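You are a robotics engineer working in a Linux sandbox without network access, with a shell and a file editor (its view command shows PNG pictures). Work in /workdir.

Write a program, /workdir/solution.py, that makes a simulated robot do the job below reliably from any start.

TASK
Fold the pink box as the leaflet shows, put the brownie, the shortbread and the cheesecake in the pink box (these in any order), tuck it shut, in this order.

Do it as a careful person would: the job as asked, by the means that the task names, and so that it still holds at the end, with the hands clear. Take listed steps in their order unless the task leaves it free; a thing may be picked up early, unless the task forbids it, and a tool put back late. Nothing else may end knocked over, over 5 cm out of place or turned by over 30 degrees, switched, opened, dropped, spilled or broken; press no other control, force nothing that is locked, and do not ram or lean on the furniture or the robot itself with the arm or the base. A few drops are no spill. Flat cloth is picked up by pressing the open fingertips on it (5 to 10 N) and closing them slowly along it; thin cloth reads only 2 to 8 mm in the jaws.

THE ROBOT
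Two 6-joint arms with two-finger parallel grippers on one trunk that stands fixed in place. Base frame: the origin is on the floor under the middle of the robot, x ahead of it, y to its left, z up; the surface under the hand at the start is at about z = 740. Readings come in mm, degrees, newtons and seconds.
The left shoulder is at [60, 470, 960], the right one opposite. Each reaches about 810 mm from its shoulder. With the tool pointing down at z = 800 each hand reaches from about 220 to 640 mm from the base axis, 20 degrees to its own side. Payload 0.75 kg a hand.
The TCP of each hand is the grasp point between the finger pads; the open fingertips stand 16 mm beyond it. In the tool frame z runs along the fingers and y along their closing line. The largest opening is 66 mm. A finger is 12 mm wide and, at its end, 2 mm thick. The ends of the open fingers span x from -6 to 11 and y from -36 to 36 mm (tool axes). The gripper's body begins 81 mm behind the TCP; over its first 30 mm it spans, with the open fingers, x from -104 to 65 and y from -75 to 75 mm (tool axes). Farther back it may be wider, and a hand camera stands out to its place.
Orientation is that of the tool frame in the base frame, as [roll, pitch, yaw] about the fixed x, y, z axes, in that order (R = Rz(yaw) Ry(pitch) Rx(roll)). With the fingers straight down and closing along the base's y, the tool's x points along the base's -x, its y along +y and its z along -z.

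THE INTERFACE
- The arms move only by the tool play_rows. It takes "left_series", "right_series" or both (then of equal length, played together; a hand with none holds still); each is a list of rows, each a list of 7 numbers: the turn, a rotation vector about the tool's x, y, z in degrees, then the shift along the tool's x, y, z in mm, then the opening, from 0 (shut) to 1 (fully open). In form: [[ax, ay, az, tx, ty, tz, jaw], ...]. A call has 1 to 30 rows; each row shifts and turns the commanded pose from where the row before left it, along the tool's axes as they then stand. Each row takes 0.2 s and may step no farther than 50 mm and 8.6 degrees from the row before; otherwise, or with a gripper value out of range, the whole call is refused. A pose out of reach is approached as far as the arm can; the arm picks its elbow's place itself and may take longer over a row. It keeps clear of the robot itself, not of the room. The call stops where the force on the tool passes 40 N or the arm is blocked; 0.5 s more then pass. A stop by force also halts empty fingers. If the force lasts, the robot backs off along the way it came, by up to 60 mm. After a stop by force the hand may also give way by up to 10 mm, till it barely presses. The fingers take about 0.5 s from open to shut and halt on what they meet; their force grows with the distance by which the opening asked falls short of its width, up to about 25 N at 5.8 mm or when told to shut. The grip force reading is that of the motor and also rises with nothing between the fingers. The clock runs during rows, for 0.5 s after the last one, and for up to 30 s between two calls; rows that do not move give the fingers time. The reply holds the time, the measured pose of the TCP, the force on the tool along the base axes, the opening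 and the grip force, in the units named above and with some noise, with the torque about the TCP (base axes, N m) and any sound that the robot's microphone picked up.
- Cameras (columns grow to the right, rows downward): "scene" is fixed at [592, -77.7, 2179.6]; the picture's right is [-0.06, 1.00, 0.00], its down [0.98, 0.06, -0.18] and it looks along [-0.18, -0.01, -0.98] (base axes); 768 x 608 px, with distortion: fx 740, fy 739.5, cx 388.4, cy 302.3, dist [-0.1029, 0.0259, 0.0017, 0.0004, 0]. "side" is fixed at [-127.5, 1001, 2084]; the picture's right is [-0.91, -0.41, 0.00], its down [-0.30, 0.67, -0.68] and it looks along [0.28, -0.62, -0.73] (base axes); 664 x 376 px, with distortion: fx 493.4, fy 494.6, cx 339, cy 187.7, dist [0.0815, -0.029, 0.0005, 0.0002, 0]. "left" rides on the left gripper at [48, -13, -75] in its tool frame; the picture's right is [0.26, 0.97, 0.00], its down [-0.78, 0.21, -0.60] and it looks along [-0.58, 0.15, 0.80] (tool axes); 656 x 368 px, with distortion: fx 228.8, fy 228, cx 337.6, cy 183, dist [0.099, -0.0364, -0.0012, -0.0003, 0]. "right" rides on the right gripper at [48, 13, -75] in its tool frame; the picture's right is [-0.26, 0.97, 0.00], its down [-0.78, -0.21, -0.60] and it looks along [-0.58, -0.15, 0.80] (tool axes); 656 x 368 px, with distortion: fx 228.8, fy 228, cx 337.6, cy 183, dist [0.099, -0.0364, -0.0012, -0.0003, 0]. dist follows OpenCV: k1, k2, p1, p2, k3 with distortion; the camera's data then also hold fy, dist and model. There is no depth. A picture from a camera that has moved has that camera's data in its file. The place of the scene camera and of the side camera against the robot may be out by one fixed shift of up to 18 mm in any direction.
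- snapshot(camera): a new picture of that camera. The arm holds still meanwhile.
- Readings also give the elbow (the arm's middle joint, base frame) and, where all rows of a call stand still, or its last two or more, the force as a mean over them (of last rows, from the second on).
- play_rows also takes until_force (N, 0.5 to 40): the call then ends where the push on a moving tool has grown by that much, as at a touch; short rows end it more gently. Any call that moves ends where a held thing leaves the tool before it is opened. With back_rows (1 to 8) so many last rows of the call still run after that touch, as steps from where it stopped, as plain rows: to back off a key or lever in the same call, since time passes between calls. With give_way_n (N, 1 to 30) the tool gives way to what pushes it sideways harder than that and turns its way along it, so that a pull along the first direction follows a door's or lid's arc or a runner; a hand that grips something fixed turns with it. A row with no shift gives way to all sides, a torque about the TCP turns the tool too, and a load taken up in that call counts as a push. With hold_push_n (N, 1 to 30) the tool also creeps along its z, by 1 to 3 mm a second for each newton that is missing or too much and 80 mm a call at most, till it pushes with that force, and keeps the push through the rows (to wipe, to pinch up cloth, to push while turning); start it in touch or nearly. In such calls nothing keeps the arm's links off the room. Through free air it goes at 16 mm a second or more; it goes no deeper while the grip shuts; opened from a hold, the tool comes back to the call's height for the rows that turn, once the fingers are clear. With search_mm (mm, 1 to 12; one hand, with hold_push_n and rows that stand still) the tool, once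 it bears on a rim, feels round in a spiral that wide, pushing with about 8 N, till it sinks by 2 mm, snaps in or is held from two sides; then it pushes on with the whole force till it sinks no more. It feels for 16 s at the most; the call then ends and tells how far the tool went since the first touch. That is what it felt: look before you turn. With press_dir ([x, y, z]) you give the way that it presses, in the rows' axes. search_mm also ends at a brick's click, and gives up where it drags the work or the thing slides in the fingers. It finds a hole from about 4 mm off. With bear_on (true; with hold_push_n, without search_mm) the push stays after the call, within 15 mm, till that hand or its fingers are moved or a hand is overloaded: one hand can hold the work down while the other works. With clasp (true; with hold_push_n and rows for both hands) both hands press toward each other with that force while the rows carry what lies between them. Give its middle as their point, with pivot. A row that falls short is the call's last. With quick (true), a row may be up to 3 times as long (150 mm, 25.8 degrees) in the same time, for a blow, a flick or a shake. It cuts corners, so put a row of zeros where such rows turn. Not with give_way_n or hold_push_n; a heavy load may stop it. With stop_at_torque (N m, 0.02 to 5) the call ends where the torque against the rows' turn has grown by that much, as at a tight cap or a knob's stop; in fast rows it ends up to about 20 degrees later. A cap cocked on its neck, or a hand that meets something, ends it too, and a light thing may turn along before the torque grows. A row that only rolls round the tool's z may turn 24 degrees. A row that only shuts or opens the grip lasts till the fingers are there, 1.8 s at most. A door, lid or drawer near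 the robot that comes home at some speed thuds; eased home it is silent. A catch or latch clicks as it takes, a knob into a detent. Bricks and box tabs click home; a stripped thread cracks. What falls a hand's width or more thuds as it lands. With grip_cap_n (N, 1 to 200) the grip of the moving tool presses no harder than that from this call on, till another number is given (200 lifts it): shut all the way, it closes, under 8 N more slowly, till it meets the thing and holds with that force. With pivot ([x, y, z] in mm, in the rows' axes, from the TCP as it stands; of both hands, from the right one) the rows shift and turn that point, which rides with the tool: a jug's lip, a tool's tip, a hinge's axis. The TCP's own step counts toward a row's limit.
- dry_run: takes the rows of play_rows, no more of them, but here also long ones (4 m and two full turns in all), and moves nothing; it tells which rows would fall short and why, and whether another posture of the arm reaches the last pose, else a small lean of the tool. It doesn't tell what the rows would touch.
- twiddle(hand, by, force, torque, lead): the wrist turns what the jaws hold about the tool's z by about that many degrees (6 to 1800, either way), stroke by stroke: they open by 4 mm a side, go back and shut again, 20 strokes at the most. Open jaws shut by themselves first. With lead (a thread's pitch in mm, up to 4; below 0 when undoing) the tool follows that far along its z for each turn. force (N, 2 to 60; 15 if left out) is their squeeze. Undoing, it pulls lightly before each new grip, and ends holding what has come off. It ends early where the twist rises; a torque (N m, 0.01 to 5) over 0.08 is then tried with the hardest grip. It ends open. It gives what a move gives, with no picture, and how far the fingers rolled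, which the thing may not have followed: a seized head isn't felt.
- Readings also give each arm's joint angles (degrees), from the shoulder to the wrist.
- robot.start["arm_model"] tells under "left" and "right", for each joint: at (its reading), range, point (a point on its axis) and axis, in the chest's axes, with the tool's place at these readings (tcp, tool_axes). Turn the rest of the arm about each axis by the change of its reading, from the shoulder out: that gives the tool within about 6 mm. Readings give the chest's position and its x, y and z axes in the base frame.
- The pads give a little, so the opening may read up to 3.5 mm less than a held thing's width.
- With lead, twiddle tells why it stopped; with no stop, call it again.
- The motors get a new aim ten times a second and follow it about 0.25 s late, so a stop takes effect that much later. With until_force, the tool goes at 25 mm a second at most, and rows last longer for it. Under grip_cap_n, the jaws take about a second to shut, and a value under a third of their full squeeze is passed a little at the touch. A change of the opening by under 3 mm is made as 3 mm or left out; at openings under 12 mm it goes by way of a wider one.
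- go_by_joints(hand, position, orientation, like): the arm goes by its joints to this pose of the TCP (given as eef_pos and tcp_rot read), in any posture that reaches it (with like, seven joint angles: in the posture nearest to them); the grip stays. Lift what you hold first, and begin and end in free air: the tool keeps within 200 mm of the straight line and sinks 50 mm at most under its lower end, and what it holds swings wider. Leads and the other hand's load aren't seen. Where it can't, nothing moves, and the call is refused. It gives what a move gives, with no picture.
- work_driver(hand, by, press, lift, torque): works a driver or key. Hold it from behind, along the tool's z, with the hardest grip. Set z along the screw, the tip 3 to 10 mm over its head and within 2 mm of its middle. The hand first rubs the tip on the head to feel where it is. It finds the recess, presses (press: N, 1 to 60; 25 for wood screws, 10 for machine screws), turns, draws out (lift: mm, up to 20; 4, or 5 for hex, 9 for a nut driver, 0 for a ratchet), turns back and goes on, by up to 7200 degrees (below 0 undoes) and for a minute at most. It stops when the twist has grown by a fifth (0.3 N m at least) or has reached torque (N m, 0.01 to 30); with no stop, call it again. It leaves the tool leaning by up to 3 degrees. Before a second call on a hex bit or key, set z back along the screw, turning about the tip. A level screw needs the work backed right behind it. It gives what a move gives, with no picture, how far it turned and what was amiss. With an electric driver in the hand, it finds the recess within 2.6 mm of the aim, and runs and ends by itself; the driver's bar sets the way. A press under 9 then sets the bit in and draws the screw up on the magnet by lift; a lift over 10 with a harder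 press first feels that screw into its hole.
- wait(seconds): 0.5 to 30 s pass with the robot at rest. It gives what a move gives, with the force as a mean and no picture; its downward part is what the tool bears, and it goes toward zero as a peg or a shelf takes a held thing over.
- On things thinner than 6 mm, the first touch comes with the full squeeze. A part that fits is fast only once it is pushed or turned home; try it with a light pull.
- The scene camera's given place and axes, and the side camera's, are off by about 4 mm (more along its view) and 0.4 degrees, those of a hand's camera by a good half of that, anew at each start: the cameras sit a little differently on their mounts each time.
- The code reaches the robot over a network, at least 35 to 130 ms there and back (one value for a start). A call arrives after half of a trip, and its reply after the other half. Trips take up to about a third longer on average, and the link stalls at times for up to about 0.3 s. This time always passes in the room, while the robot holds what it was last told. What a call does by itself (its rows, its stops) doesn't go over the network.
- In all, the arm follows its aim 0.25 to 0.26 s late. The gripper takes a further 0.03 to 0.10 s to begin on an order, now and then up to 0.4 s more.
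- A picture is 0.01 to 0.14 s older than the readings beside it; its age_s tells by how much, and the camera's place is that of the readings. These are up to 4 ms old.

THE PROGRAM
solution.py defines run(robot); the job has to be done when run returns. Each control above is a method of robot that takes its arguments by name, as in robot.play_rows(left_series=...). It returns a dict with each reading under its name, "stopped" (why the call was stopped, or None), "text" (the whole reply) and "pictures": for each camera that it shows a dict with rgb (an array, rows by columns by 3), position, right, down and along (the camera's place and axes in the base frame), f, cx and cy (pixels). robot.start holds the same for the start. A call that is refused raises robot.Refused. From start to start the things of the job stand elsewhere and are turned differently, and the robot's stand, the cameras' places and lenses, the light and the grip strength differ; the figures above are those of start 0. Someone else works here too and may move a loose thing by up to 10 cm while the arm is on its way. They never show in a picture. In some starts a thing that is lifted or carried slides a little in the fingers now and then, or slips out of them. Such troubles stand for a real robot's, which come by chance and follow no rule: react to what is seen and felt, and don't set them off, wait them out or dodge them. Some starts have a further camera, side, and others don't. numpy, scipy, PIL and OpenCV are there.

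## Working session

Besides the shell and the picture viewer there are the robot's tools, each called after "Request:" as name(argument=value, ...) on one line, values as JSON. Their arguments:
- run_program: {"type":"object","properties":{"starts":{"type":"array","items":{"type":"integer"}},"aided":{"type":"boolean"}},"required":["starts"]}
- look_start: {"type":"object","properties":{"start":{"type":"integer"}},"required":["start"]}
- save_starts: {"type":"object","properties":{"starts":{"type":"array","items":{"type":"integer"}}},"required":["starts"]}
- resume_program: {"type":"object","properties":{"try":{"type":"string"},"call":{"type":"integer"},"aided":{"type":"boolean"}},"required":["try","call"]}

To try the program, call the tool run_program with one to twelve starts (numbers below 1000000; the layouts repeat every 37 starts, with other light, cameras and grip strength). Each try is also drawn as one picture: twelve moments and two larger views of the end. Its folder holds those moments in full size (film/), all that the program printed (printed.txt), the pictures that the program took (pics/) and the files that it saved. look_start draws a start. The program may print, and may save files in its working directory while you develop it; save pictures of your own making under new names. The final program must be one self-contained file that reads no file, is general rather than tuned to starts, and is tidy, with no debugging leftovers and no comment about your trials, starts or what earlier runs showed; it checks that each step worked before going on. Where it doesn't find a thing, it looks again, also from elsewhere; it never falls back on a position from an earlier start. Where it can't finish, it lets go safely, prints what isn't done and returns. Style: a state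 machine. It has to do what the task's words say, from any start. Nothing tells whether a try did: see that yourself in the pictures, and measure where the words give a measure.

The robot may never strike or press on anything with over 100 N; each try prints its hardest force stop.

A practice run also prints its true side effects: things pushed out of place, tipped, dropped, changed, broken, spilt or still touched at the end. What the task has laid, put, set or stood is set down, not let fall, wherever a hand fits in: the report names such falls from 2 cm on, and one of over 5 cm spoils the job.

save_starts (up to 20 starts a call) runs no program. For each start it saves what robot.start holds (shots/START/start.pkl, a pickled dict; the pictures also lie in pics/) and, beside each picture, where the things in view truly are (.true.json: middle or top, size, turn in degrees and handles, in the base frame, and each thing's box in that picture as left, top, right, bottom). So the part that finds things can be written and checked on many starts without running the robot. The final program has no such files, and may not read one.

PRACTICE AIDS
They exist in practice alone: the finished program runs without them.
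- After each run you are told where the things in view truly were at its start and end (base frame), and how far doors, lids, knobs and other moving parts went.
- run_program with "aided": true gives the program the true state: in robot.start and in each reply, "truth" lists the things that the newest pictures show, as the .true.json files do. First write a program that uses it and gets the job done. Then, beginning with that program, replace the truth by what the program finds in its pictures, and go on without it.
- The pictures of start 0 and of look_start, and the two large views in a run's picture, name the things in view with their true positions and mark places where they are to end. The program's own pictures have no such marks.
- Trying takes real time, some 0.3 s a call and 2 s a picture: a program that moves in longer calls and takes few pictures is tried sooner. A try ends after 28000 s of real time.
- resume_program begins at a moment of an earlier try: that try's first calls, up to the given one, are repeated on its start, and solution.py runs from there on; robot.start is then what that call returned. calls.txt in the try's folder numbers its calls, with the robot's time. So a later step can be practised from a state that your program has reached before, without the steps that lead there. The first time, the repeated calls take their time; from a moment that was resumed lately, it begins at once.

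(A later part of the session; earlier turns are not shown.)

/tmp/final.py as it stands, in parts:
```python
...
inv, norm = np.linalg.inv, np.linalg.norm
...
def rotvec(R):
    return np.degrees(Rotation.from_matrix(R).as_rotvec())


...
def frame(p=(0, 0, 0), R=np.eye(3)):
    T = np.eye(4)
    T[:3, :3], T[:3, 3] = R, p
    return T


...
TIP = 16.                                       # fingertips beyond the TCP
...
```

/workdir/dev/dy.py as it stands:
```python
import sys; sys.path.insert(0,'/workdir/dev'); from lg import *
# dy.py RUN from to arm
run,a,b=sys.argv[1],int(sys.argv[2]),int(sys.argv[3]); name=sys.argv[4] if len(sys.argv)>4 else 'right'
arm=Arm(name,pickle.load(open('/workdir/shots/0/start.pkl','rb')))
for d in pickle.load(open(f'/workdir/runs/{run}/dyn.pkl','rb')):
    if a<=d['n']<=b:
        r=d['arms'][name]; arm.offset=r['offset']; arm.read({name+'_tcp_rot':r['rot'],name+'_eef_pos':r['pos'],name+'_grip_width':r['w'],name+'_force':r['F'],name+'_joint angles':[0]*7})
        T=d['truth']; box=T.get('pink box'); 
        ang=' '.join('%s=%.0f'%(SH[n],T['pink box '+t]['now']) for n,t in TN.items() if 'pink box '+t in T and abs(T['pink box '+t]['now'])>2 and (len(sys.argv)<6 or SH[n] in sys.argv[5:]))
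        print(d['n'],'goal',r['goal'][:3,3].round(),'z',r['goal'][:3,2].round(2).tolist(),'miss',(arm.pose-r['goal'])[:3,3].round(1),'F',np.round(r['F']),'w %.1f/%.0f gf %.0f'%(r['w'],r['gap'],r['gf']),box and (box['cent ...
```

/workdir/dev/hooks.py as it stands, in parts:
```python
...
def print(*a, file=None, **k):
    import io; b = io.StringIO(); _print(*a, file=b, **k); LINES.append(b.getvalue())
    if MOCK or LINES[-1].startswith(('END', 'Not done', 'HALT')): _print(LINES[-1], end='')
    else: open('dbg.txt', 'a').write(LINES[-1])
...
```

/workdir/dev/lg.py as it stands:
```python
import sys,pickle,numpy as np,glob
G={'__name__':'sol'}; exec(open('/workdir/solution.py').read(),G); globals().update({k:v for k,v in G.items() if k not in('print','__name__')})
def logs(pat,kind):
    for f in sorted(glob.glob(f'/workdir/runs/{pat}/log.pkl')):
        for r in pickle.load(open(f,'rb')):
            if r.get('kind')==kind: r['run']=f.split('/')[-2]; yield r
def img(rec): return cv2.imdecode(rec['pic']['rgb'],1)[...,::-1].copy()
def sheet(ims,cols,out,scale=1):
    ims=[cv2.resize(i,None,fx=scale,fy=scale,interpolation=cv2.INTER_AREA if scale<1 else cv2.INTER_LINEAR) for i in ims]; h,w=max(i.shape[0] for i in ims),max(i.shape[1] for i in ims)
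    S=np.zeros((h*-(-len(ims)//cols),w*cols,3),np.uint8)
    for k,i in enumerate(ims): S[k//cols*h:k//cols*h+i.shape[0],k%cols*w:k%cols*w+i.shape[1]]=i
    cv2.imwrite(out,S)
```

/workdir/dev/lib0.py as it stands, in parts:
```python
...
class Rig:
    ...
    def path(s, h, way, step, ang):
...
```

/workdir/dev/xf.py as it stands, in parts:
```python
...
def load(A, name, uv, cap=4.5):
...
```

```bash
cd /workdir && python3 - <<'E'
import sys; sys.path.insert(0,'dev')
from lg import *
np.set_printoptions(precision=1,suppress=True,linewidth=200)
D=pickle.load(open('/workdir/runs/101_start72/dyn.pkl','rb'))
def off(a):
    R=Rotation.from_euler('xyz',a['rot'],degrees=True).as_matrix(); rd=frame(a['pos'],R)@frame(TIP*Z)
    return (rd-a['motors'])[:3,3], rotvec(rd[:3,:3]@a['motors'][:3,:3].T)
last=None
for d in D:
    if 440<=d['n']<=542 or 566<d['n']<596:
        a=d['arms']['right']; p,r=off(a); key=tuple(a['goal'][:3,3].round())+(round(a['force'][2]),)
        if key!=last or norm(r-lr)>.6: print(d['n'],'%.0f'%d['t'],'R',a['goal'][:3,3].round(),np.round(a['force'][2]),p,r,'Fz',round(a['F'][2]),'w',a['w'],a['bias'][1:3]); lr=r
        last=key
E
sed -n '/raise the inner/,/590 /p' runs/101_start72/dbg.txt | cut -c1-110
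```

```text
440 1044 R [ 361. -129.  750.] -20.0 [12.6 30.6 26.2] [ 3.6 -3.6  0.4] Fz 20 w 62.9 [-0.5  0.5]
441 1045 R [ 361. -131.  754.] -20.0 [13.6 29.4 27.1] [ 3.6 -3.8 -0.1] Fz 23 w 61.8 [-0.5  0.5]
443 1047 R [ 361. -133.  757.] -20.0 [10.9 27.1 25.2] [ 2.9 -3.   0.3] Fz 18 w 58.9 [-0.5  0.5]
444 1049 R [ 361. -136.  760.] -20.0 [ 5.8 22.6 20.9] [ 2.3 -2.2  0.7] Fz 15 w 55.4 [-0.5  0.5]
446 1060 R [ 361. -129.  803.] 0.0 [-2.6 -0.7 -7.4] [-0.5  0.5 -0.5] Fz -3 w 66.1 [-0.5  0.5]
447 1065 R [ 371. -166.  914.] 0.0 [-2.4 -1.6 -7.1] [-0.6  0.4 -1.1] Fz -3 w 66.1 [-0.5  0.5]
449 1072 R [346. -89. 914.] 0.0 [ 0.4 -0.9  2. ] [ 0.  -0.4 -0.1] Fz 0 w 66.1 [-0.5  0.5]
450 1074 R [343. -81. 914.] 0.0 [ 1.6 -0.3  1.7] [ 0.1 -0.5 -0.1] Fz -1 w 66.1 [-0.5  0.5]
453 1079 R [ 359. -110.  764.] 0.0 [2.6 1.4 3.1] [ 0.1 -0.5 -0.8] Fz 2 w 33.1 [-0.5  0.5]
454 1080 R [ 359. -110.  764.] 0.0 [ 2.9 -0.1 -5.8] [-0.5 -0.1 -0.4] Fz -3 w 33.1 [-0.6  0.8]
457 1083 R [ 359. -110.  764.] 0.0 [ 1.7 -2.9 -8.2] [-1.5  0.2 -0.1] Fz -2 w 33.1 [-1.2  1.3]
458 1084 R [ 359. -117.  752.] 0.0 [-2.8  3.2 -8.3] [-0.9  0.1  0.1] Fz -3 w 33.1 [-1.2  1.3]
460 1086 R [ 359. -117.  752.] 0.0 [-1.8  2.7 -2.5] [-0.3 -0.5 -0.1] Fz 0 w 33.1 [-1.3  1.4]
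461 1090 R [ 360. -131.  749.] 0.0 [2.4 1.  3. ] [ 0.1 -0.6 -0.4] Fz 1 w 19.1 [-1.3  1.4]
462 1093 R [ 360. -135.  765.] 0.0 [ 0.7  1.4 -3.9] [-1.1 -0.3 -0.5] Fz 1 w 2.0 [-1.3  1.4]
463 1097 R [ 361. -175.  773.] 0.0 [2.7 6.6 5. ] [ 0.4 -1.2  0.2] Fz 3 w 2.0 [-1.3  1.4]
465 1112 R [ 360. -144.  818.] 0.0 [-1.3 -2.9 -8.8] [-0.9  0.2 -0.7] Fz -3 w 25.8 [-1.3  1.4]
466 1117 R [ 370. -186.  924.] 0.0 [-2.2  4.4 -3.1] [-0.2 -0.  -0.3] Fz 0 w 65.8 [-1.3  1.4]
468 1124 R [ 345. -109.  925.] 0.0 [-0.3 -0.6  1.4] [ 0.1 -0.5 -0.2] Fz -1 w 65.8 [-1.3  1.4]
469 1126 R [ 341. -102.  924.] 0.0 [ 0.1 -1.5  1.2] [ 0.2 -0.4 -0.1] Fz 0 w 65.8 [-1.3  1.4]
472 1133 R [ 365. -107.  894.] 0.0 [1.8 0.6 0.9] [ 0.3 -0.6 -0.7] Fz 0 w 65.8 [-1.3  1.4]
473 1134 R [ 364. -107.  893.] 0.0 [2.3 0.6 1.3] [ 0.  -0.5 -0.6] Fz -1 w 65.8 [-1.3  1.4]
475 1138 R [ 366. -227.  906.] 0.0 [-2.   5.  -2.8] [0. 0. 0.] Fz -1 w 65.8 [-1.3  1.4]
478 1144 R [ 454. -358.  800.] 0.0 [1.7 4.7 5.5] [ 0.9 -1.  -0.4] Fz 2 w 30.4 [-1.3  1.4]
479 1146 R [ 454. -358.  800.] 0.0 [-4.2  6.5  1.3] [ 0.8 -0.3  0.2] Fz 1 w 30.4 [-0.7  1.2]
483 1151 R [ 451. -359.  768.] 0.0 [2.4 3.7 3.7] [ 0.7 -0.9 -0.7] Fz 5 w 1.7 [ 0.1 -0.2]
484 1155 R [ 528. -151.  768.] 0.0 [-1.1 -0.4  2.6] [ 0.2 -0.1 -0.2] Fz 1 w 1.7 [ 0.1 -0.2]
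485 1156 R [ 530. -155.  768.] 0.0 [-5.7  7.  -1.7] [-0.   0.4  0. ] Fz 1 w 1.7 [ 0.1 -0.2]
486 1159 R [ 535. -155.  813.] 0.0 [-4.3  2.6 -6.4] [-0.4  0.8  0.3] Fz -2 w 27.8 [ 0.1 -0.2]
487 1163 R [ 284. -480. 1000.] 0.0 [-1.8  4.2 -2.2] [ 1.  -0.4  0.7] Fz 2 w 65.8 [ 0.1 -0.2]
495 1192 R [ 464. -125.  759.] 0.0 [ 0.4 -0.2  3.1] [-0.  -0.1 -0.7] Fz 2 w 32.8 [ 0.1 -0.2]
499 1196 R [ 464. -125.  759.] 0.0 [ -4.6  -2.3 -10.5] [-0.7  1.1 -0.1] Fz -3 w 32.8 [-0.3  0.1]
500 1198 R [ 464. -125.  747.] -16.0 [ 5.9  4.9 12.6] [ 1.1 -1.1 -0.8] Fz 9 w 32.8 [-0.3  0.1]
501 1199 R [ 464. -125.  747.] -16.0 [10.7  8.7 20.4] [ 1.8 -2.  -0.9] Fz 14 w 32.8 [-0.3  0.1]
518 1245 R [ 464. -125.  747.] -16.0 [10.9  8.7 20.6] [ 1.7 -1.9 -0.3] Fz 1 w 32.8 [-0.3  0.1]
530 1301 R [ 464. -126.  746.] 0.0 [5.5 4.  9.5] [ 0.9 -0.7 -0.4] Fz -3 w 54.8 [-0.3  0.1]
531 1304 R [ 462. -144.  812.] 0.0 [0.5 4.9 9.7] [ 1.4 -0.9  0.2] Fz -4 w 54.8 [-0.3  0.1]
532 1308 R [ 284. -480. 1000.] 0.0 [-0.3  3.4  3. ] [ 2.9 -2.3  0.5] Fz 1 w 65.8 [-0.3  0.1]
540 1334 R [ 461. -127.  759.] 0.0 [10.2  4.5 23.5] [ 1.7 -1.9 -1. ] Fz 2 w 33.1 [-0.3  0.1]
541 1335 R [ 461. -127.  759.] 0.0 [16.   8.4 27.7] [ 2.3 -2.6 -0.7] Fz 2 w 33.1 [0.3 0.3]
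567 1425 R [ 284. -480. 1000.] 0.0 [-1.   4.4  1.6] [ 2.8 -2.5 -0.3] Fz 2 w 65.8 [1.6 1. ]
575 1450 R [ 336. -131.  800.] 0.0 [10.3 12.3 21.3] [ 2.4 -2.8  0. ] Fz 2 w 29.9 [1.6 1. ]
576 1450 R [ 336. -131.  800.] 0.0 [ 6.3  5.9 11.8] [ 0.8 -1.9 -0.4] Fz -2 w 29.9 [1.6 0.9]
578 1452 R [ 336. -131.  800.] 0.0 [ 8.2  8.8 13.2] [ 1.4 -2.2 -0.5] Fz -2 w 29.9 [1.5 1. ]
580 1456 R [ 340. -131.  768.] 0.0 [11.9 11.4 21.6] [ 2.2 -2.8 -0.3] Fz 3 w 1.7 [1.5 1. ]
581 1457 R [ 314. -126.  768.] 0.0 [15.3  7.7 13. ] [ 1.4 -2.1 -1. ] Fz -1 w 1.7 [1.5 1. ]
582 1458 R [ 317. -126.  768.] 0.0 [ 8.6  7.5 16.3] [ 1.6 -2.4 -0.5] Fz 0 w 1.7 [1.5 1. ]
583 1460 R [ 312. -126.  813.] 0.0 [9.5 1.  7.2] [ 0.4 -1.7 -1.3] Fz -4 w 27.8 [1.5 1. ]
584 1466 R [ 284. -480. 1000.] 0.0 [-0.1  3.4  3.3] [ 2.4 -2.2  0.2] Fz 2 w 65.8 [1.5 1. ]
592 1493 R [ 445. -120.  759.] 0.0 [11.   4.7 21.4] [ 1.6 -1.7 -1.1] Fz 1 w 32.8 [1.5 1. ]
594 1495 R [ 445. -120.  759.] 0.0 [12.8  6.6 21.1] [ 2.2 -2.  -0.7] Fz 2 w 32.8 [1.5 1. ]
Done: raise the inner wall
    look 477 front [ 355. -298.   91.] FW=1 ERR [-1.3 -0.2 -0.1] IW=-6 q0.86/321
  > 477 1138s carry right far side -65 1.0 0 [433. -90.  90.] margin 18
    look 493 front [434. -93.  90.] FW=1 ERR [-2.4  0.9 -0.2] IW=-6 q0.81/387
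  > 493 1176s lock_front margin 17
Trouble (lock the front wall): the inner wall did not roll over
    look 538 front [431. -96.  89.] FW=52 IW=38 ERR [-0.6  0.6 -0.1] ffe=8 nfe=7 q0.81/274
  > 538 1321s lock_front margin 17
Trouble (lock the front wall): the inner wall did not roll over
    look 573 front [435. -96.  89.] FW=52 ERR [-0.6  0.3  0. ] ffe=8 nfe=7 q0.81/275
  > 573 1438s carry right near side -40 -1.0 0 [409. -90.  90.] margin 47
    look 590 front [415. -91.  90.] FW=52 ERR [ 0.3  0.9 -0.2] ffe=8 nfe=7 q0.78/284
```

```bash
cd /workdir && python3 dev/dy.py 101_start72 510 524 left FW RIM IW | cut -c1-190; sed -n 516,520p runs/101_start72/calls.txt; grep -rl "left the tool" runs/*/printed.txt runs/*/dbg.txt 2>/dev/null | head -3; grep -rh "left the tool" runs/*/printed.txt runs/*/dbg.txt 2>/dev/null | cut -c1-330 | sort | uniq | head -4
```

```text
510 goal [376.  57. 783.] z [0.17, -0.61, -0.78] miss [ 0.1  1.6 -0.9] F [-2.  4.  4.] w 65.8/66 gf 0 ([431.0, -93.0, 741.0], 180.0, 0) FW=23 RIM=65
511 goal [376.  57. 783.] z [0.17, -0.61, -0.78] miss [-1.   0.1 -0.1] F [-3.  3.  1.] w 65.8/66 gf 0 ([431.0, -93.0, 741.0], 180.0, 0) FW=23 RIM=65
512 goal [376.  57. 783.] z [0.17, -0.61, -0.78] miss [-1.7 -0.5 -0.8] F [-3.  2.  2.] w 65.8/66 gf 0 ([431.0, -93.0, 741.0], 180.0, 0) FW=23 RIM=65
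513 goal [376.  57. 783.] z [0.17, -0.61, -0.78] miss [ 0.7 -0.  -0.1] F [ 1. -1.  2.] w 65.8/66 gf 0 ([431.0, -93.0, 741.0], 180.0, 0) FW=23 RIM=65
514 goal [376. -21. 809.] z [0.17, -0.61, -0.78] miss [ 1.   4.1 -3.4] F [-4. 10.  1.] w 66.1/66 gf 0 ([431.0, -93.0, 741.0], 180.0, 0) FW=86 RIM=62
515 goal [376. -14. 804.] z [0.17, -0.8, -0.58] miss [ 3.3  3.7 -2.5] F [-3.  6.  5.] w 66.1/66 gf 0 ([431.0, -93.0, 741.0], 180.0, 0) FW=86 RIM=59
516 goal [376.  -9. 773.] z [0.17, -0.15, -0.97] miss [-1.2 -0.7 -2.8] F [-1. -0.  2.] w 26.7/25 gf 6 ([431.0, -94.0, 741.0], -180.0, 0) FW=90 RIM=99 IW=41
517 goal [376.  -8. 772.] z [0.17, -0.12, -0.98] miss [-1.1 -0.1 -2.5] F [ 1. -0.  0.] w 24.1/24 gf 5 ([431.0, -94.0, 741.0], -180.0, 0) FW=90 RIM=99 IW=46
518 goal [376.  -8. 772.] z [0.17, -0.12, -0.98] miss [-1.  -0.  -2.5] F [-3.  7.  5.] w 24.1/24 gf 5 ([431.0, -94.0, 741.0], -180.0, 0) FW=90 RIM=99 IW=46
519 goal [376.  -8. 772.] z [0.17, -0.12, -0.98] miss [-1.1 -0.  -2.5] F [-2.  5.  6.] w 23.8/24 gf 5 ([431.0, -94.0, 741.0], -180.0, 0) FW=90 RIM=99 IW=46
520 goal [376.  -1. 772.] z [0.17, -0.0, -0.98] miss [-1.  -1.7 -1.5] F [-3.  6.  4.] w 17.4/0 gf 32 ([431.0, -92.0, 742.0], 180.0, 0) FW=90 RIM=99 IW=59
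521 goal [376.  -1. 772.] z [0.17, -0.0, -0.98] miss [-0.7 -1.4 -1.4] F [-2.  6.  5.] w 17.1/0 gf 32 ([431.0, -93.0, 741.0], 179.0, 0) FW=89 RIM=98 IW=60
522 goal [376.  -1. 772.] z [0.17, -0.0, -0.98] miss [-0.5 -1.6 -1.3] F [ 1. -0.  0.] w 17.1/0 gf 32 ([431.0, -93.0, 742.0], 179.0, 0) FW=89 RIM=98 IW=61
523 goal [376.  -1. 772.] z [0.17, -0.0, -0.98] miss [-0.3 -1.7 -0.7] F [-0.  0.  0.] w 16.8/0 gf 34 ([431.0, -94.0, 742.0], 179.0, 0) FW=89 RIM=96 IW=64
524 goal [376.  -1. 772.] z [0.17, -0.0, -0.98] miss [-0.1 -2.5 -0.6] F [ 3. -3.  1.] w 16.2/0 gf 33 ([431.0, -95.0, 741.0], 179.0, 0) FW=89 RIM=94 IW=67
516 1242.8 s play_rows
517 1244.4 s play_rows
518 1245.2 s play_rows
519 1250.7 s wait
520 1253.1 s play_rows
runs/040_start23/printed.txt
runs/056_start23/printed.txt
runs/058_start23/printed.txt
    G 73 stopped in row 18 (left hand): the held thing left the tool; the commanded pose is now the measured one 10.1 0.1 65.9 0.1
    G 82 stopped in row 4 (left hand): the held thing left the tool; the commanded pose is now the measured one 23.9 0.0 66.1 0.0
   !! 457 ['stopped in row 7 (left hand): the held thing left the tool; the commanded pose is now the measured one']
   !! 465 ['stopped in row 7 (left hand): the held thing left the tool; the commanded pose is now the measured one']
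```

```bash
cd /workdir && python3 - <<'E'
import sys; sys.path.insert(0,'dev')
from lg import *
np.set_printoptions(precision=1,suppress=True,linewidth=200)
def off(a):
    R=Rotation.from_euler('xyz',a['rot'],degrees=True).as_matrix(); rd=frame(a['pos'],R)@frame(TIP*Z)
    return norm((rd-a['motors'])[:3,3]), norm(rotvec(rd[:3,:3]@a['motors'][:3,:3].T))
for f in sorted(glob.glob('runs/09[16]_*/dyn.pkl')+glob.glob('runs/101_*/dyn.pkl')):
    D=pickle.load(open(f,'rb')); out=[]
    for name in ('right','left'):
        O=np.array([(*off(d['arms'][name]),d['n']) for p,d in zip(D,D[1:]) if norm((p['arms'][name]['goal']-d['arms'][name]['goal'])[:3,3])>60 and not np.any(d['arms'][name]['force']) and d['arms'][name]['gf']<2])
        out.append('%s pos 50%%=%.0f 95%%=%.0f max=%.0f@%d rot 95%%=%.1f max=%.1f@%d'%(name[0],np.median(O[:,0]),np.percentile(O[:,0],95),O[:,0].max(),O[O[:,0].argmax(),2],np.percentile(O[:,1],95),O[:,1].max(),O[O[:,1].argmax(),2]))
    print(f[5:17],' | '.join(out))
E
```

```text
091_start74/ r pos 50%=5 95%=10 max=13@806 rot 95%=1.4 max=1.7@96 | l pos 50%=5 95%=13 max=16@987 rot 95%=1.6 max=1.8@978
091_start76/ r pos 50%=6 95%=10 max=13@386 rot 95%=1.5 max=1.8@430 | l pos 50%=5 95%=16 max=21@1019 rot 95%=1.8 max=2.0@1010
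091_start79/ r pos 50%=6 95%=12 max=16@728 rot 95%=1.4 max=1.8@194 | l pos 50%=5 95%=16 max=21@969 rot 95%=1.9 max=2.3@960
091_start80/ r pos 50%=5 95%=10 max=14@409 rot 95%=1.3 max=1.6@130 | l pos 50%=4 95%=16 max=26@76 rot 95%=1.7 max=2.5@76
091_start81/ r pos 50%=6 95%=10 max=12@81 rot 95%=1.6 max=1.7@805 | l pos 50%=5 95%=14 max=19@1030 rot 95%=1.9 max=2.1@1030
091_start82/ r pos 50%=5 95%=10 max=15@467 rot 95%=1.3 max=1.9@394 | l pos 50%=5 95%=15 max=18@1027 rot 95%=1.8 max=2.1@1027
091_start83/ r pos 50%=5 95%=11 max=15@860 rot 95%=1.5 max=1.8@704 | l pos 50%=6 95%=15 max=19@1036 rot 95%=1.9 max=2.4@1027
091_start84/ r pos 50%=6 95%=13 max=16@904 rot 95%=1.5 max=2.0@154 | l pos 50%=5 95%=12 max=17@1079 rot 95%=1.6 max=1.9@1079
091_start85/ r pos 50%=6 95%=12 max=14@485 rot 95%=1.5 max=2.0@100 | l pos 50%=4 95%=12 max=16@952 rot 95%=1.7 max=1.9@1022
091_start86/ r pos 50%=7 95%=12 max=15@829 rot 95%=1.6 max=1.9@829 | l pos 50%=5 95%=17 max=21@1002 rot 95%=1.8 max=2.0@929
091_start88/ r pos 50%=5 95%=13 max=18@845 rot 95%=1.5 max=2.0@456 | l pos 50%=5 95%=15 max=19@1066 rot 95%=1.5 max=2.0@139
091_start89/ r pos 50%=3 95%=5 max=5@10 rot 95%=0.8 max=0.8@10 | l pos 50%=17 95%=30 max=34@144 rot 95%=2.2 max=2.7@156
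096_start63/ r pos 50%=6 95%=11 max=16@843 rot 95%=1.5 max=1.9@784 | l pos 50%=5 95%=15 max=17@1016 rot 95%=1.6 max=2.0@1016
096_start64/ r pos 50%=5 95%=13 max=16@370 rot 95%=1.5 max=1.8@99 | l pos 50%=4 95%=15 max=18@997 rot 95%=1.5 max=2.1@80
096_start67/ r pos 50%=5 95%=10 max=14@459 rot 95%=1.5 max=1.7@787 | l pos 50%=6 95%=18 max=24@964 rot 95%=1.9 max=2.4@964
096_start68/ r pos 50%=5 95%=11 max=56@713 rot 95%=1.5 max=17.7@713 | l pos 50%=6 95%=16 max=19@903 rot 95%=2.1 max=2.4@970
096_start92/ r pos 50%=6 95%=12 max=16@691 rot 95%=1.7 max=1.8@727 | l pos 50%=8 95%=20 max=26@877 rot 95%=2.5 max=2.8@868
096_start93/ r pos 50%=9 95%=26 max=31@696 rot 95%=3.9 max=4.1@535 | l pos 50%=5 95%=13 max=17@998 rot 95%=2.0 max=2.3@859
096_start94/ r pos 50%=5 95%=10 max=17@401 rot 95%=1.6 max=2.3@824 | l pos 50%=4 95%=14 max=19@1044 rot 95%=1.7 max=1.9@100
096_start95/ r pos 50%=6 95%=12 max=18@804 rot 95%=1.4 max=1.7@804 | l pos 50%=5 95%=16 max=21@997 rot 95%=1.8 max=2.0@79
096_start96/ r pos 50%=6 95%=10 max=13@781 rot 95%=1.4 max=1.9@781 | l pos 50%=5 95%=15 max=18@1005 rot 95%=1.8 max=2.1@81
096_start97/ r pos 50%=5 95%=12 max=16@678 rot 95%=1.4 max=2.1@678 | l pos 50%=5 95%=21 max=25@911 rot 95%=2.2 max=2.4@902
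096_start98/ r pos 50%=6 95%=11 max=15@977 rot 95%=1.5 max=1.8@115 | l pos 50%=4 95%=13 max=17@1084 rot 95%=1.8 max=2.2@1121
096_start99/ r pos 50%=4 95%=9 max=12@115 rot 95%=1.6 max=2.5@288 | l pos 50%=4 95%=15 max=15@34 rot 95%=1.9 max=2.1@96
101_start102 r pos 50%=61 95%=149 max=170@1489 rot 95%=20.9 max=21.9@1177 | l pos 50%=4 95%=11 max=19@54 rot 95%=1.6 max=2.1@54
101_start136 r pos 50%=6 95%=11 max=14@588 rot 95%=1.6 max=2.1@1167 | l pos 50%=5 95%=14 max=18@1098 rot 95%=2.1 max=2.5@1024
101_start69/ r pos 50%=25 95%=68 max=80@1324 rot 95%=9.1 max=9.6@1676 | l pos 50%=5 95%=12 max=14@712 rot 95%=1.8 max=2.1@844
101_start70/ r pos 50%=4 95%=11 max=16@450 rot 95%=1.3 max=1.8@450 | l pos 50%=5 95%=14 max=17@448 rot 95%=1.6 max=2.1@448
101_start71/ r pos 50%=6 95%=22 max=29@649 rot 95%=3.7 max=4.1@736 | l pos 50%=5 95%=16 max=22@549 rot 95%=2.2 max=3.4@554
101_start72/ r pos 50%=19 95%=92 max=99@1281 rot 95%=12.2 max=13.1@1131 | l pos 50%=4 95%=11 max=16@34 rot 95%=1.7 max=1.8@34
101_start73/ r pos 50%=5 95%=34 max=57@1135 rot 95%=5.4 max=7.8@1105 | l pos 50%=9 95%=20 max=25@1599 rot 95%=2.7 max=3.4@953
101_start75/ r pos 50%=5 95%=12 max=18@761 rot 95%=1.4 max=1.9@367 | l pos 50%=5 95%=15 max=22@933 rot 95%=1.9 max=2.0@73
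101_start78/ r pos 50%=11 95%=55 max=71@1344 rot 95%=9.3 max=10.0@1618 | l pos 50%=5 95%=12 max=16@101 rot 95%=1.6 max=1.9@1359
101_start87/ r pos 50%=11 95%=50 max=59@974 rot 95%=7.1 max=7.5@1303 | l pos 50%=6 95%=13 max=17@28 rot 95%=1.6 max=2.1@554
101_start90/ r pos 50%=9 95%=26 max=33@986 rot 95%=3.7 max=4.1@1075 | l pos 50%=5 95%=14 max=42@1155 rot 95%=1.8 max=31.3@1155
101_start91/ r pos 50%=6 95%=20 max=30@989 rot 95%=3.6 max=4.5@1070 | l pos 50%=6 95%=24 max=35@904 rot 95%=3.6 max=5.0@910
```

```bash
cd /workdir; wc -l src/*.py; diff /tmp/src_096/g_strokes.py src/g_strokes.py; diff /tmp/src_096/h_job.py src/h_job.py; for f in a_geometry b_arm c_box d_sight d_tfit e_eyes f_motion; do echo == $f; diff /tmp/src_096/$f.py src/$f.py; done
```

```text
  121 src/a_geometry.py
  253 src/b_arm.py
  107 src/c_box.py
  161 src/d_sight.py
  230 src/d_tfit.py
  191 src/e_eyes.py
  182 src/f_motion.py
  497 src/g_strokes.py
  301 src/h_job.py
 2043 total
113c113
<     and the hand rocks back over the first."""
---
>     and the hand rocks back over the first. It stops before that finger slides into the crease, where it would jam."""
116,118c116,117
<     span, press, top = min(64, width + 16), 20, 44
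<     level = np.degrees(CARD / span)
<     gap = width + (1.5 if flat else -2)         # any narrower, the pinning finger could slide into the crease and jam
---
>     span, press, top = min(64, width + 16), 20, 44 if flat else 36 if name == 'inner' else 28
>     level, grip, gap = np.degrees(CARD / span), 12 if flat else 9, width + (1.5 if flat else -2)
129c128
<     do.move(arm, [pinning(tilt, gap, (-6, -press)) for tilt in tilts], grip=12 if flat else 9)
---
>     do.move(arm, [pinning(tilt, gap, (-6, -press)) for tilt in tilts], grip=grip)
133,136c132,138
<         do.move(arm, [pinning(tilt, gap, (-6, -press), held=held)], turn=4, rest=12 * flat)
<     do.wait(6)
<     do.move(arm, [pinning(-top, gap, (0, -6), held=held), pinning(-top, WIDE, (0, -3)), pinning(-top, WIDE, (0, -3)),
<                   pinning(-top, WIDE, lift=6), pinning(-top / 2, WIDE, lift=50)], step=12)
---
>         do.move(arm, [pinning(tilt, gap, (-6, -press), held=held)], turn=4, rest=12 * flat,
>                 grip=np.interp(tilt, (-36, -12), (3, grip)))
>         if do.width(arm, span) < width + (4.5 if tilt < -30 else 2):
>             break
>     do.wait(8)
>     do.move(arm, [pinning(tilt, gap, (0, -6), held=held), pinning(tilt, WIDE, (0, -3)), pinning(tilt, WIDE, (0, -3)),
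>                   pinning(tilt, WIDE, lift=6), pinning(tilt / 2, WIDE, lift=50)], step=12, grip=FIRM)
167c167
<         if angle < (20 if made < 3 else 27 if made % 2 else 11):          # a stubborn edge gets both strokes by turns
---
>         if angle < (22 if made < 3 else 27 if made % 2 else 11):          # a stubborn edge gets both strokes by turns
239c239
<         for rank, (arm, ys) in enumerate(((self.left, range(KEEP_CLEAR + 20, 400, 20)), (self.right, range(-60, 60, 20)))):
---
>         for extra, arm, ys in (0, self.left, range(KEEP_CLEAR + 20, 400, 20)), (200, self.right, range(-60, 60, 20)):
247c247
<                 return awkwardness + 200 * rank, stroke
---
>                 return awkwardness + extra, stroke
252c252
<                     return 100 + 200 * rank, stroke
---
>                     return 100 + extra, stroke
== a_geometry
== b_arm
== c_box
== d_sight
== d_tfit
99c99,100
<         return {name: angle * (abs(angle) > 1.5) for name, angle in self.angles(np.where(seen, self.x, self.guess)).items()}
---
>         angles = self.angles(np.where(seen, self.x, self.guess))
>         return {name: angle * (abs(angle) > 1.5) for name, angle in angles.items()}
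== e_eyes
== f_motion
```

```bash
cd /workdir; cat src/b_arm.py
```

```text
# ------------------------------------------------------------------------------------------------ the robot
# Hand poses have the tool's axes and lie midway between the fingertips.
TIP = 16.                                       # fingertips beyond the TCP
WIDE = 66.                                      # largest opening
CHISEL = (-2., 10.3)                            # a fingertip's edge, along the tool's x
BODY = (((-30, 35), (-80, 80), (-118, -90)), ((35, 65), (-30, 30), (-115, -84)),
        ((-104, -30), (-25, 25), (-150, -100)), ((-35, 35), (-35, 35), (-250, -116)))
FINGER = np.array([(0, -2, 10.3, 0, 2), (45, -20, 21, 4, 24), (65, -28, 26, 2, 28), (88, -20, 20, 0, 25)])
BODY_POINTS = np.vstack([shell(block, 45) for block in BODY])
FINGER_POINTS = np.array([(x, y, -back) for back, *sizes in np.vstack([FINGER, FINGER[:2].mean(0)])
                          for x in sizes[:2] for y in sizes[2:]])

UPPER, FORE, WRIST = np.array([59.5, 0, 300.]), 300., 199.7 + TIP
Q_MIN = np.array([-175., -104, 2, -175, -105, -175])
Q_MAX = np.array([175., 70, 178, 175, 126, 175])
FRICTION = np.array([.22, .6, .48, .2, .2, .2])           # dead band of each joint, degrees
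STIFFNESS = np.array([90., 280, 240, 55, 100, 20])        # N m / rad

Point = namedtuple('Point', 'pose gap force', defaults=(None, (0, 0, 0)))
Aim = namedtuple('Aim', 'motors point lead')


def as_point(point):
    return point if isinstance(point, Point) else Point(point)


def hand(p, looks, lean=0., roll=0., finger=0.):
    """Pose with a fingertip's lowest corner at p. The camera faces the heading `looks`; the fingers point `lean`
    degrees toward that heading and `roll` degrees to its left. That fingertip lies `finger` left of the middle."""
    R = Rz(looks) @ rotm([roll, 0, 0]) @ Ry(-lean) @ np.diag([-1., 1, -1])
    return frame(p, R) @ frame((-np.interp(lean, (-4, 4), CHISEL), -finger, 0))


def hand_points(pose, gap):
    finger = FINGER_POINTS + gap / 2 * Y
    return apply(pose, np.vstack([BODY_POINTS, finger, finger * (1, -1, 1)]))


def off_hand(points, pose, gap):
    """Least distance of the points from the hand."""
    if not len(points):
        return np.inf
    p = apply(inv(pose), points)
    back, aside = -p[:, 2], abs(p[:, 1]) - gap / 2
    x0, x1, y0, y1 = (np.interp(back, FINGER[:, 0], column) for column in FINGER.T[1:])
    beyond = np.stack([np.maximum(x0 - p[:, 0], p[:, 0] - x1), np.maximum(y0 - aside, aside - y1),
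                       np.maximum(-back, back - 90)], 1)
    fingers = norm(np.maximum(beyond, 0), axis=1) + np.minimum(beyond.max(1), 0)
    return min(fingers.min(), *(off_block(p, block).min() for block in BODY))


class Arm:
    """One arm: its kinematics, its readings and what it was last told."""

    def __init__(self, name, start):
        self.name = name
        self.side = 1. if name == 'right' else -1.
        self.shoulder = np.array([60., -470 * self.side, 960.])
        self.offset = np.zeros(6)                   # true joint angles less the motors' readings
        self.bias = np.zeros(6)                     # how far the joints come to rest short of their aims
        self.gain = 1.                              # by which a downward push is asked for harder than it is meant
        self.halted = False
        self.read(start)
        self.given_mount = self.mount = inv(self.reading) @ camera_pose(start['pictures'][name])
        self.aim = Aim(self.reading, Point(self.pose, self.width), np.zeros(6))

    def read(self, reply):
        R = Rotation.from_euler('xyz', reply[self.name + '_tcp_rot'], degrees=True).as_matrix()
        self.reading = frame(reply[self.name + '_eef_pos'], R) @ frame(TIP * Z)
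        q = self.ik(self.reading)
        self.q = np.delete(np.array(reply[self.name + '_joint angles'], float), 2) if q is None else q
        self.width, self.push = reply[self.name + '_grip_width'], reply[self.name + '_force'][2]

    @property
    def pose(self):
        return self.fk(self.q + self.offset)

    @property
    def goal(self):
        return self.aim.point.pose

    def fk(self, q):
        turn = Rz(self.side * q[0])
        fore = turn @ Ry(q[1] + q[2])
        R = fore @ Rz(self.side * q[3]) @ Ry(q[4]) @ Rz(self.side * q[5])
        return frame(self.shoulder + turn @ Ry(q[1]) @ UPPER + FORE * fore[:, 2] + WRIST * R[:, 2], R)

    def ik(self, T):
        wrist = T[:3, 3] - WRIST * T[:3, 2] - self.shoulder
        upper = norm(UPPER)
        c = (wrist @ wrist - upper ** 2 - FORE ** 2) / (2 * upper * FORE)
        if abs(c) > 1:
            return None
        bend, crank = np.arccos(c), np.arctan2(UPPER[0], UPPER[2])
        lift = np.arctan2(norm(wrist[:2]), wrist[2]) - np.arctan2(FORE * np.sin(bend), upper + FORE * np.cos(bend))
        q1, q2, q3 = heading(wrist), np.degrees(lift - crank), np.degrees(bend + crank)
        W = (Rz(q1) @ Ry(q2 + q3)).T @ T[:3, :3]
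        q5 = np.degrees(np.arccos(np.clip(W[2, 2], -1, 1)))
        return np.array([self.side * q1, q2, q3, self.side * heading(W[:2, 2]), q5,
                         self.side * heading([-W[2, 0], W[2, 1]])])

    def room(self, T):
        """Degrees to the nearest joint limit or singular posture; negative where T is out of reach."""
        q = self.ik(T)
        if q is None:
            return -30.
        q = q - self.offset
        return min((q - Q_MIN).min(), (Q_MAX - q).min(), (q[2] - 20) / 2, q[4] - 8, 130 - abs(q[3]))

    def swing(self, A, B, step=6):
        """Poses from A to B with the joints turning evenly."""
        q0, q1 = self.ik(A), self.ik(B)
        if q0 is None or q1 is None:
            raise Trouble('the %s arm cannot reach that far' % self.name)
        return [self.fk(q0 + t * (q1 - q0)) for t in sweep(0, 1, step / (abs(q1 - q0).max() + 1))[1:]]

    def jacobian(self, q):
        """Motion of the hand (m, rad) per radian of each joint."""
        T = self.fk(q)
        nudged = [self.fk(q + .01 * joint) for joint in np.eye(6)]
        return np.stack([np.r_[np.degrees(N[:3, 3] - T[:3, 3]) / 1000, rotvec(N[:3, :3] @ T[:3, :3].T)] / .01
                         for N in nudged], 1)

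    def wind_up(self, q, force, lead):
        """Degrees by which the soft joints' aims must run ahead for the fingertips to press with this force."""
        if not np.any(force):
            return np.zeros(6)
        J = self.jacobian(q)
        firm = np.clip((-force[2] - 8) / 10, 0, 1)
        from_lead = np.linalg.solve(J.T, STIFFNESS * np.radians(lead))[2]
        return np.degrees(J[:3].T @ (force * (1, 1, self.gain) - firm * from_lead * Z) / STIFFNESS)

    def aims(self, way, step, turn):
        """The motors' aims along a way, in short steps. Each joint's aim leads by its dead band as it moves."""
        last, lead, q_last, aims = self.aim.point, self.aim.lead, self.ik(self.goal), []
        for point in map(as_point, way):
            gap, force = last.gap if point.gap is None else point.gap, np.array(point.force, float)
            change = point.pose - last.pose
            far = max(norm(change[:3, 3]), norm(change[:3, 3] - TIP * change[:3, 2]), norm(force - last.force))
            rows = max(far / step, norm(rotvec(last.pose[:3, :3].T @ point.pose[:3, :3])) / turn, .5)
            for t in sweep(0, 1, 1.0001 / rows)[1:]:
                at = Point(between(last.pose, point.pose, t), last.gap + t * (gap - last.gap),
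                           last.force + t * (force - last.force))
                q = self.ik(at.pose)
                if q is None or (q - self.offset > Q_MAX - 1).any() or (q - self.offset < Q_MIN + 1).any():
                    raise Trouble('the %s arm cannot reach that far' % self.name)
                if q_last is not None:
                    lead = np.clip(lead + 4 * (q - q_last), -FRICTION, FRICTION)
                motors = q - self.offset + self.bias + lead + self.wind_up(q, at.force, lead)
                aims.append(Aim(self.fk(motors), at, lead))
                q_last = q
            last = Point(point.pose, gap, force)
        return aims

    def correction(self):
        """An aim that takes up what the joints still miss their goal by."""
        wanted = self.ik(self.goal) - self.offset
        miss, lead = wanted - self.q, self.aim.lead
        lagging = (miss * lead > 0) & (abs(lead) > .8 * FRICTION)
        self.bias = self.bias + np.where(lagging, .6, .25) * np.clip(miss, -1, 1)
        lead = np.where(abs(miss) > .07, .85 * np.sign(miss) * FRICTION, .7 * lead)
        return Aim(self.fk(wanted + self.bias + lead), self.aim.point, lead)

    def halt(self):
        """After a stop the robot aims at about the pose that it reads."""
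        self.aim, self.halted = Aim(self.reading, Point(self.pose, self.aim.point.gap), np.zeros(6)), True

    def resume(self):
        """At rest in free air, the readings tell what the robot has aimed at since a stop."""
        if self.halted:
            _, point, lead = self.aim
            self.aim, self.halted = Aim(self.fk(self.q + self.bias + lead), Point(self.pose, point.gap), lead), False


class Rig:
    """Moves the arms through true hand poses (base frame) and takes pictures."""

    def __init__(self, robot):
        self.robot = robot
        self.left, self.right = self.arms = Arm('left', robot.start), Arm('right', robot.start)
        self.clicks = 0

    def other(self, arm):
        return self.left if arm is self.right else self.right

    def take(self, reply):
        for arm in self.arms:
            arm.read(reply)
        heard = re.search(r'heard:(.*)', reply['text'])
        self.clicks += heard.group(1).count('click') if heard else 0
        return reply

    def wait(self, seconds):
        self.take(self.robot.wait(seconds=seconds))

    def view(self, arm=None):
        """A picture from this arm's hand, or from the scene camera."""
        name = arm.name if arm else 'scene'
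        return View(self.robot.snapshot(camera=name)['pictures'][name], arm)

    @staticmethod
    def row(A, B):
        step = inv(A @ frame(-TIP * Z)) @ B @ frame(-TIP * Z)
        return np.r_[rotvec(step[:3, :3]), step[:3, 3]]

    def play(self, plans, **options):
        """Sends each arm's aims as rows. A call that ends only because a grip changed is taken up again."""
        count = max(map(len, plans.values()))
        todo = [{arm: plan[min(i, len(plan) - 1)] for arm, plan in plans.items()} for i in range(count)]
        while todo:
            series, done = {arm.name + '_series': [] for arm in plans}, [0]
            while len(done) <= 30 and done[-1] < len(todo):
                aims = todo[done[-1]]
                steps = np.array([self.row(arm.aim.motors, aim.motors) for arm, aim in aims.items()])
                parts = max(1, np.ceil(np.max(norm(steps.reshape(-1, 2, 3), axis=2) / (8.4, 48))))
                for arm, aim in aims.items():
                    motors = between(arm.aim.motors, aim.motors, 1 / parts)
                    opening = np.clip(aim.point.gap / WIDE, 0, 1)
                    series[arm.name + '_series'].append(np.r_[self.row(arm.aim.motors, motors), opening].tolist())
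                    arm.aim = aim._replace(motors=motors)
                done.append(done[-1] + int(parts == 1))
            stopped = self.take(self.robot.play_rows(**series, **options))['stopped']
            if stopped and 'left the tool' in stopped:
                row = re.search(r'row (\d+)', stopped)
                for arm in plans:
                    arm.aim = arm.aim._replace(motors=arm.reading)
                todo = todo[min(done[int(row.group(1)) if row else -1], len(todo) - 1):]
            elif stopped:
                for arm in plans:
                    arm.halt()
                raise Trouble(stopped.split(';')[0])
            else:
                todo = todo[done[-1]:]

    def move(self, ways, step=40., turn=7., rest=0, grip=None):
        """Each arm follows its way, by at most `step` and `turn` a row, and then stands for `rest` rows."""
        plans = {arm: arm.aims(list(way) + list(way[-1:]) * rest, step, turn) for arm, way in ways.items()}
        self.play(plans, **({} if grip is None else {'grip_cap_n': grip}))

    def bear(self, arm):
        """Makes up, or takes off, what the hand's downward push is out by."""
        meant = -arm.aim.point.force[2]
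        for _ in range(3):
            if abs(meant - arm.push) > 2.5:
                arm.gain = np.clip(arm.gain + .9 * (meant - arm.push) / meant, .6, 1.9)
                self.move({arm: [arm.aim.point]}, rest=2)

    def settle(self, arm, within=1.):
        for _ in range(4):
            if norm((arm.goal - arm.pose)[:3, 3]) > within:
                self.play({arm: [arm.correction()] * 2})
```

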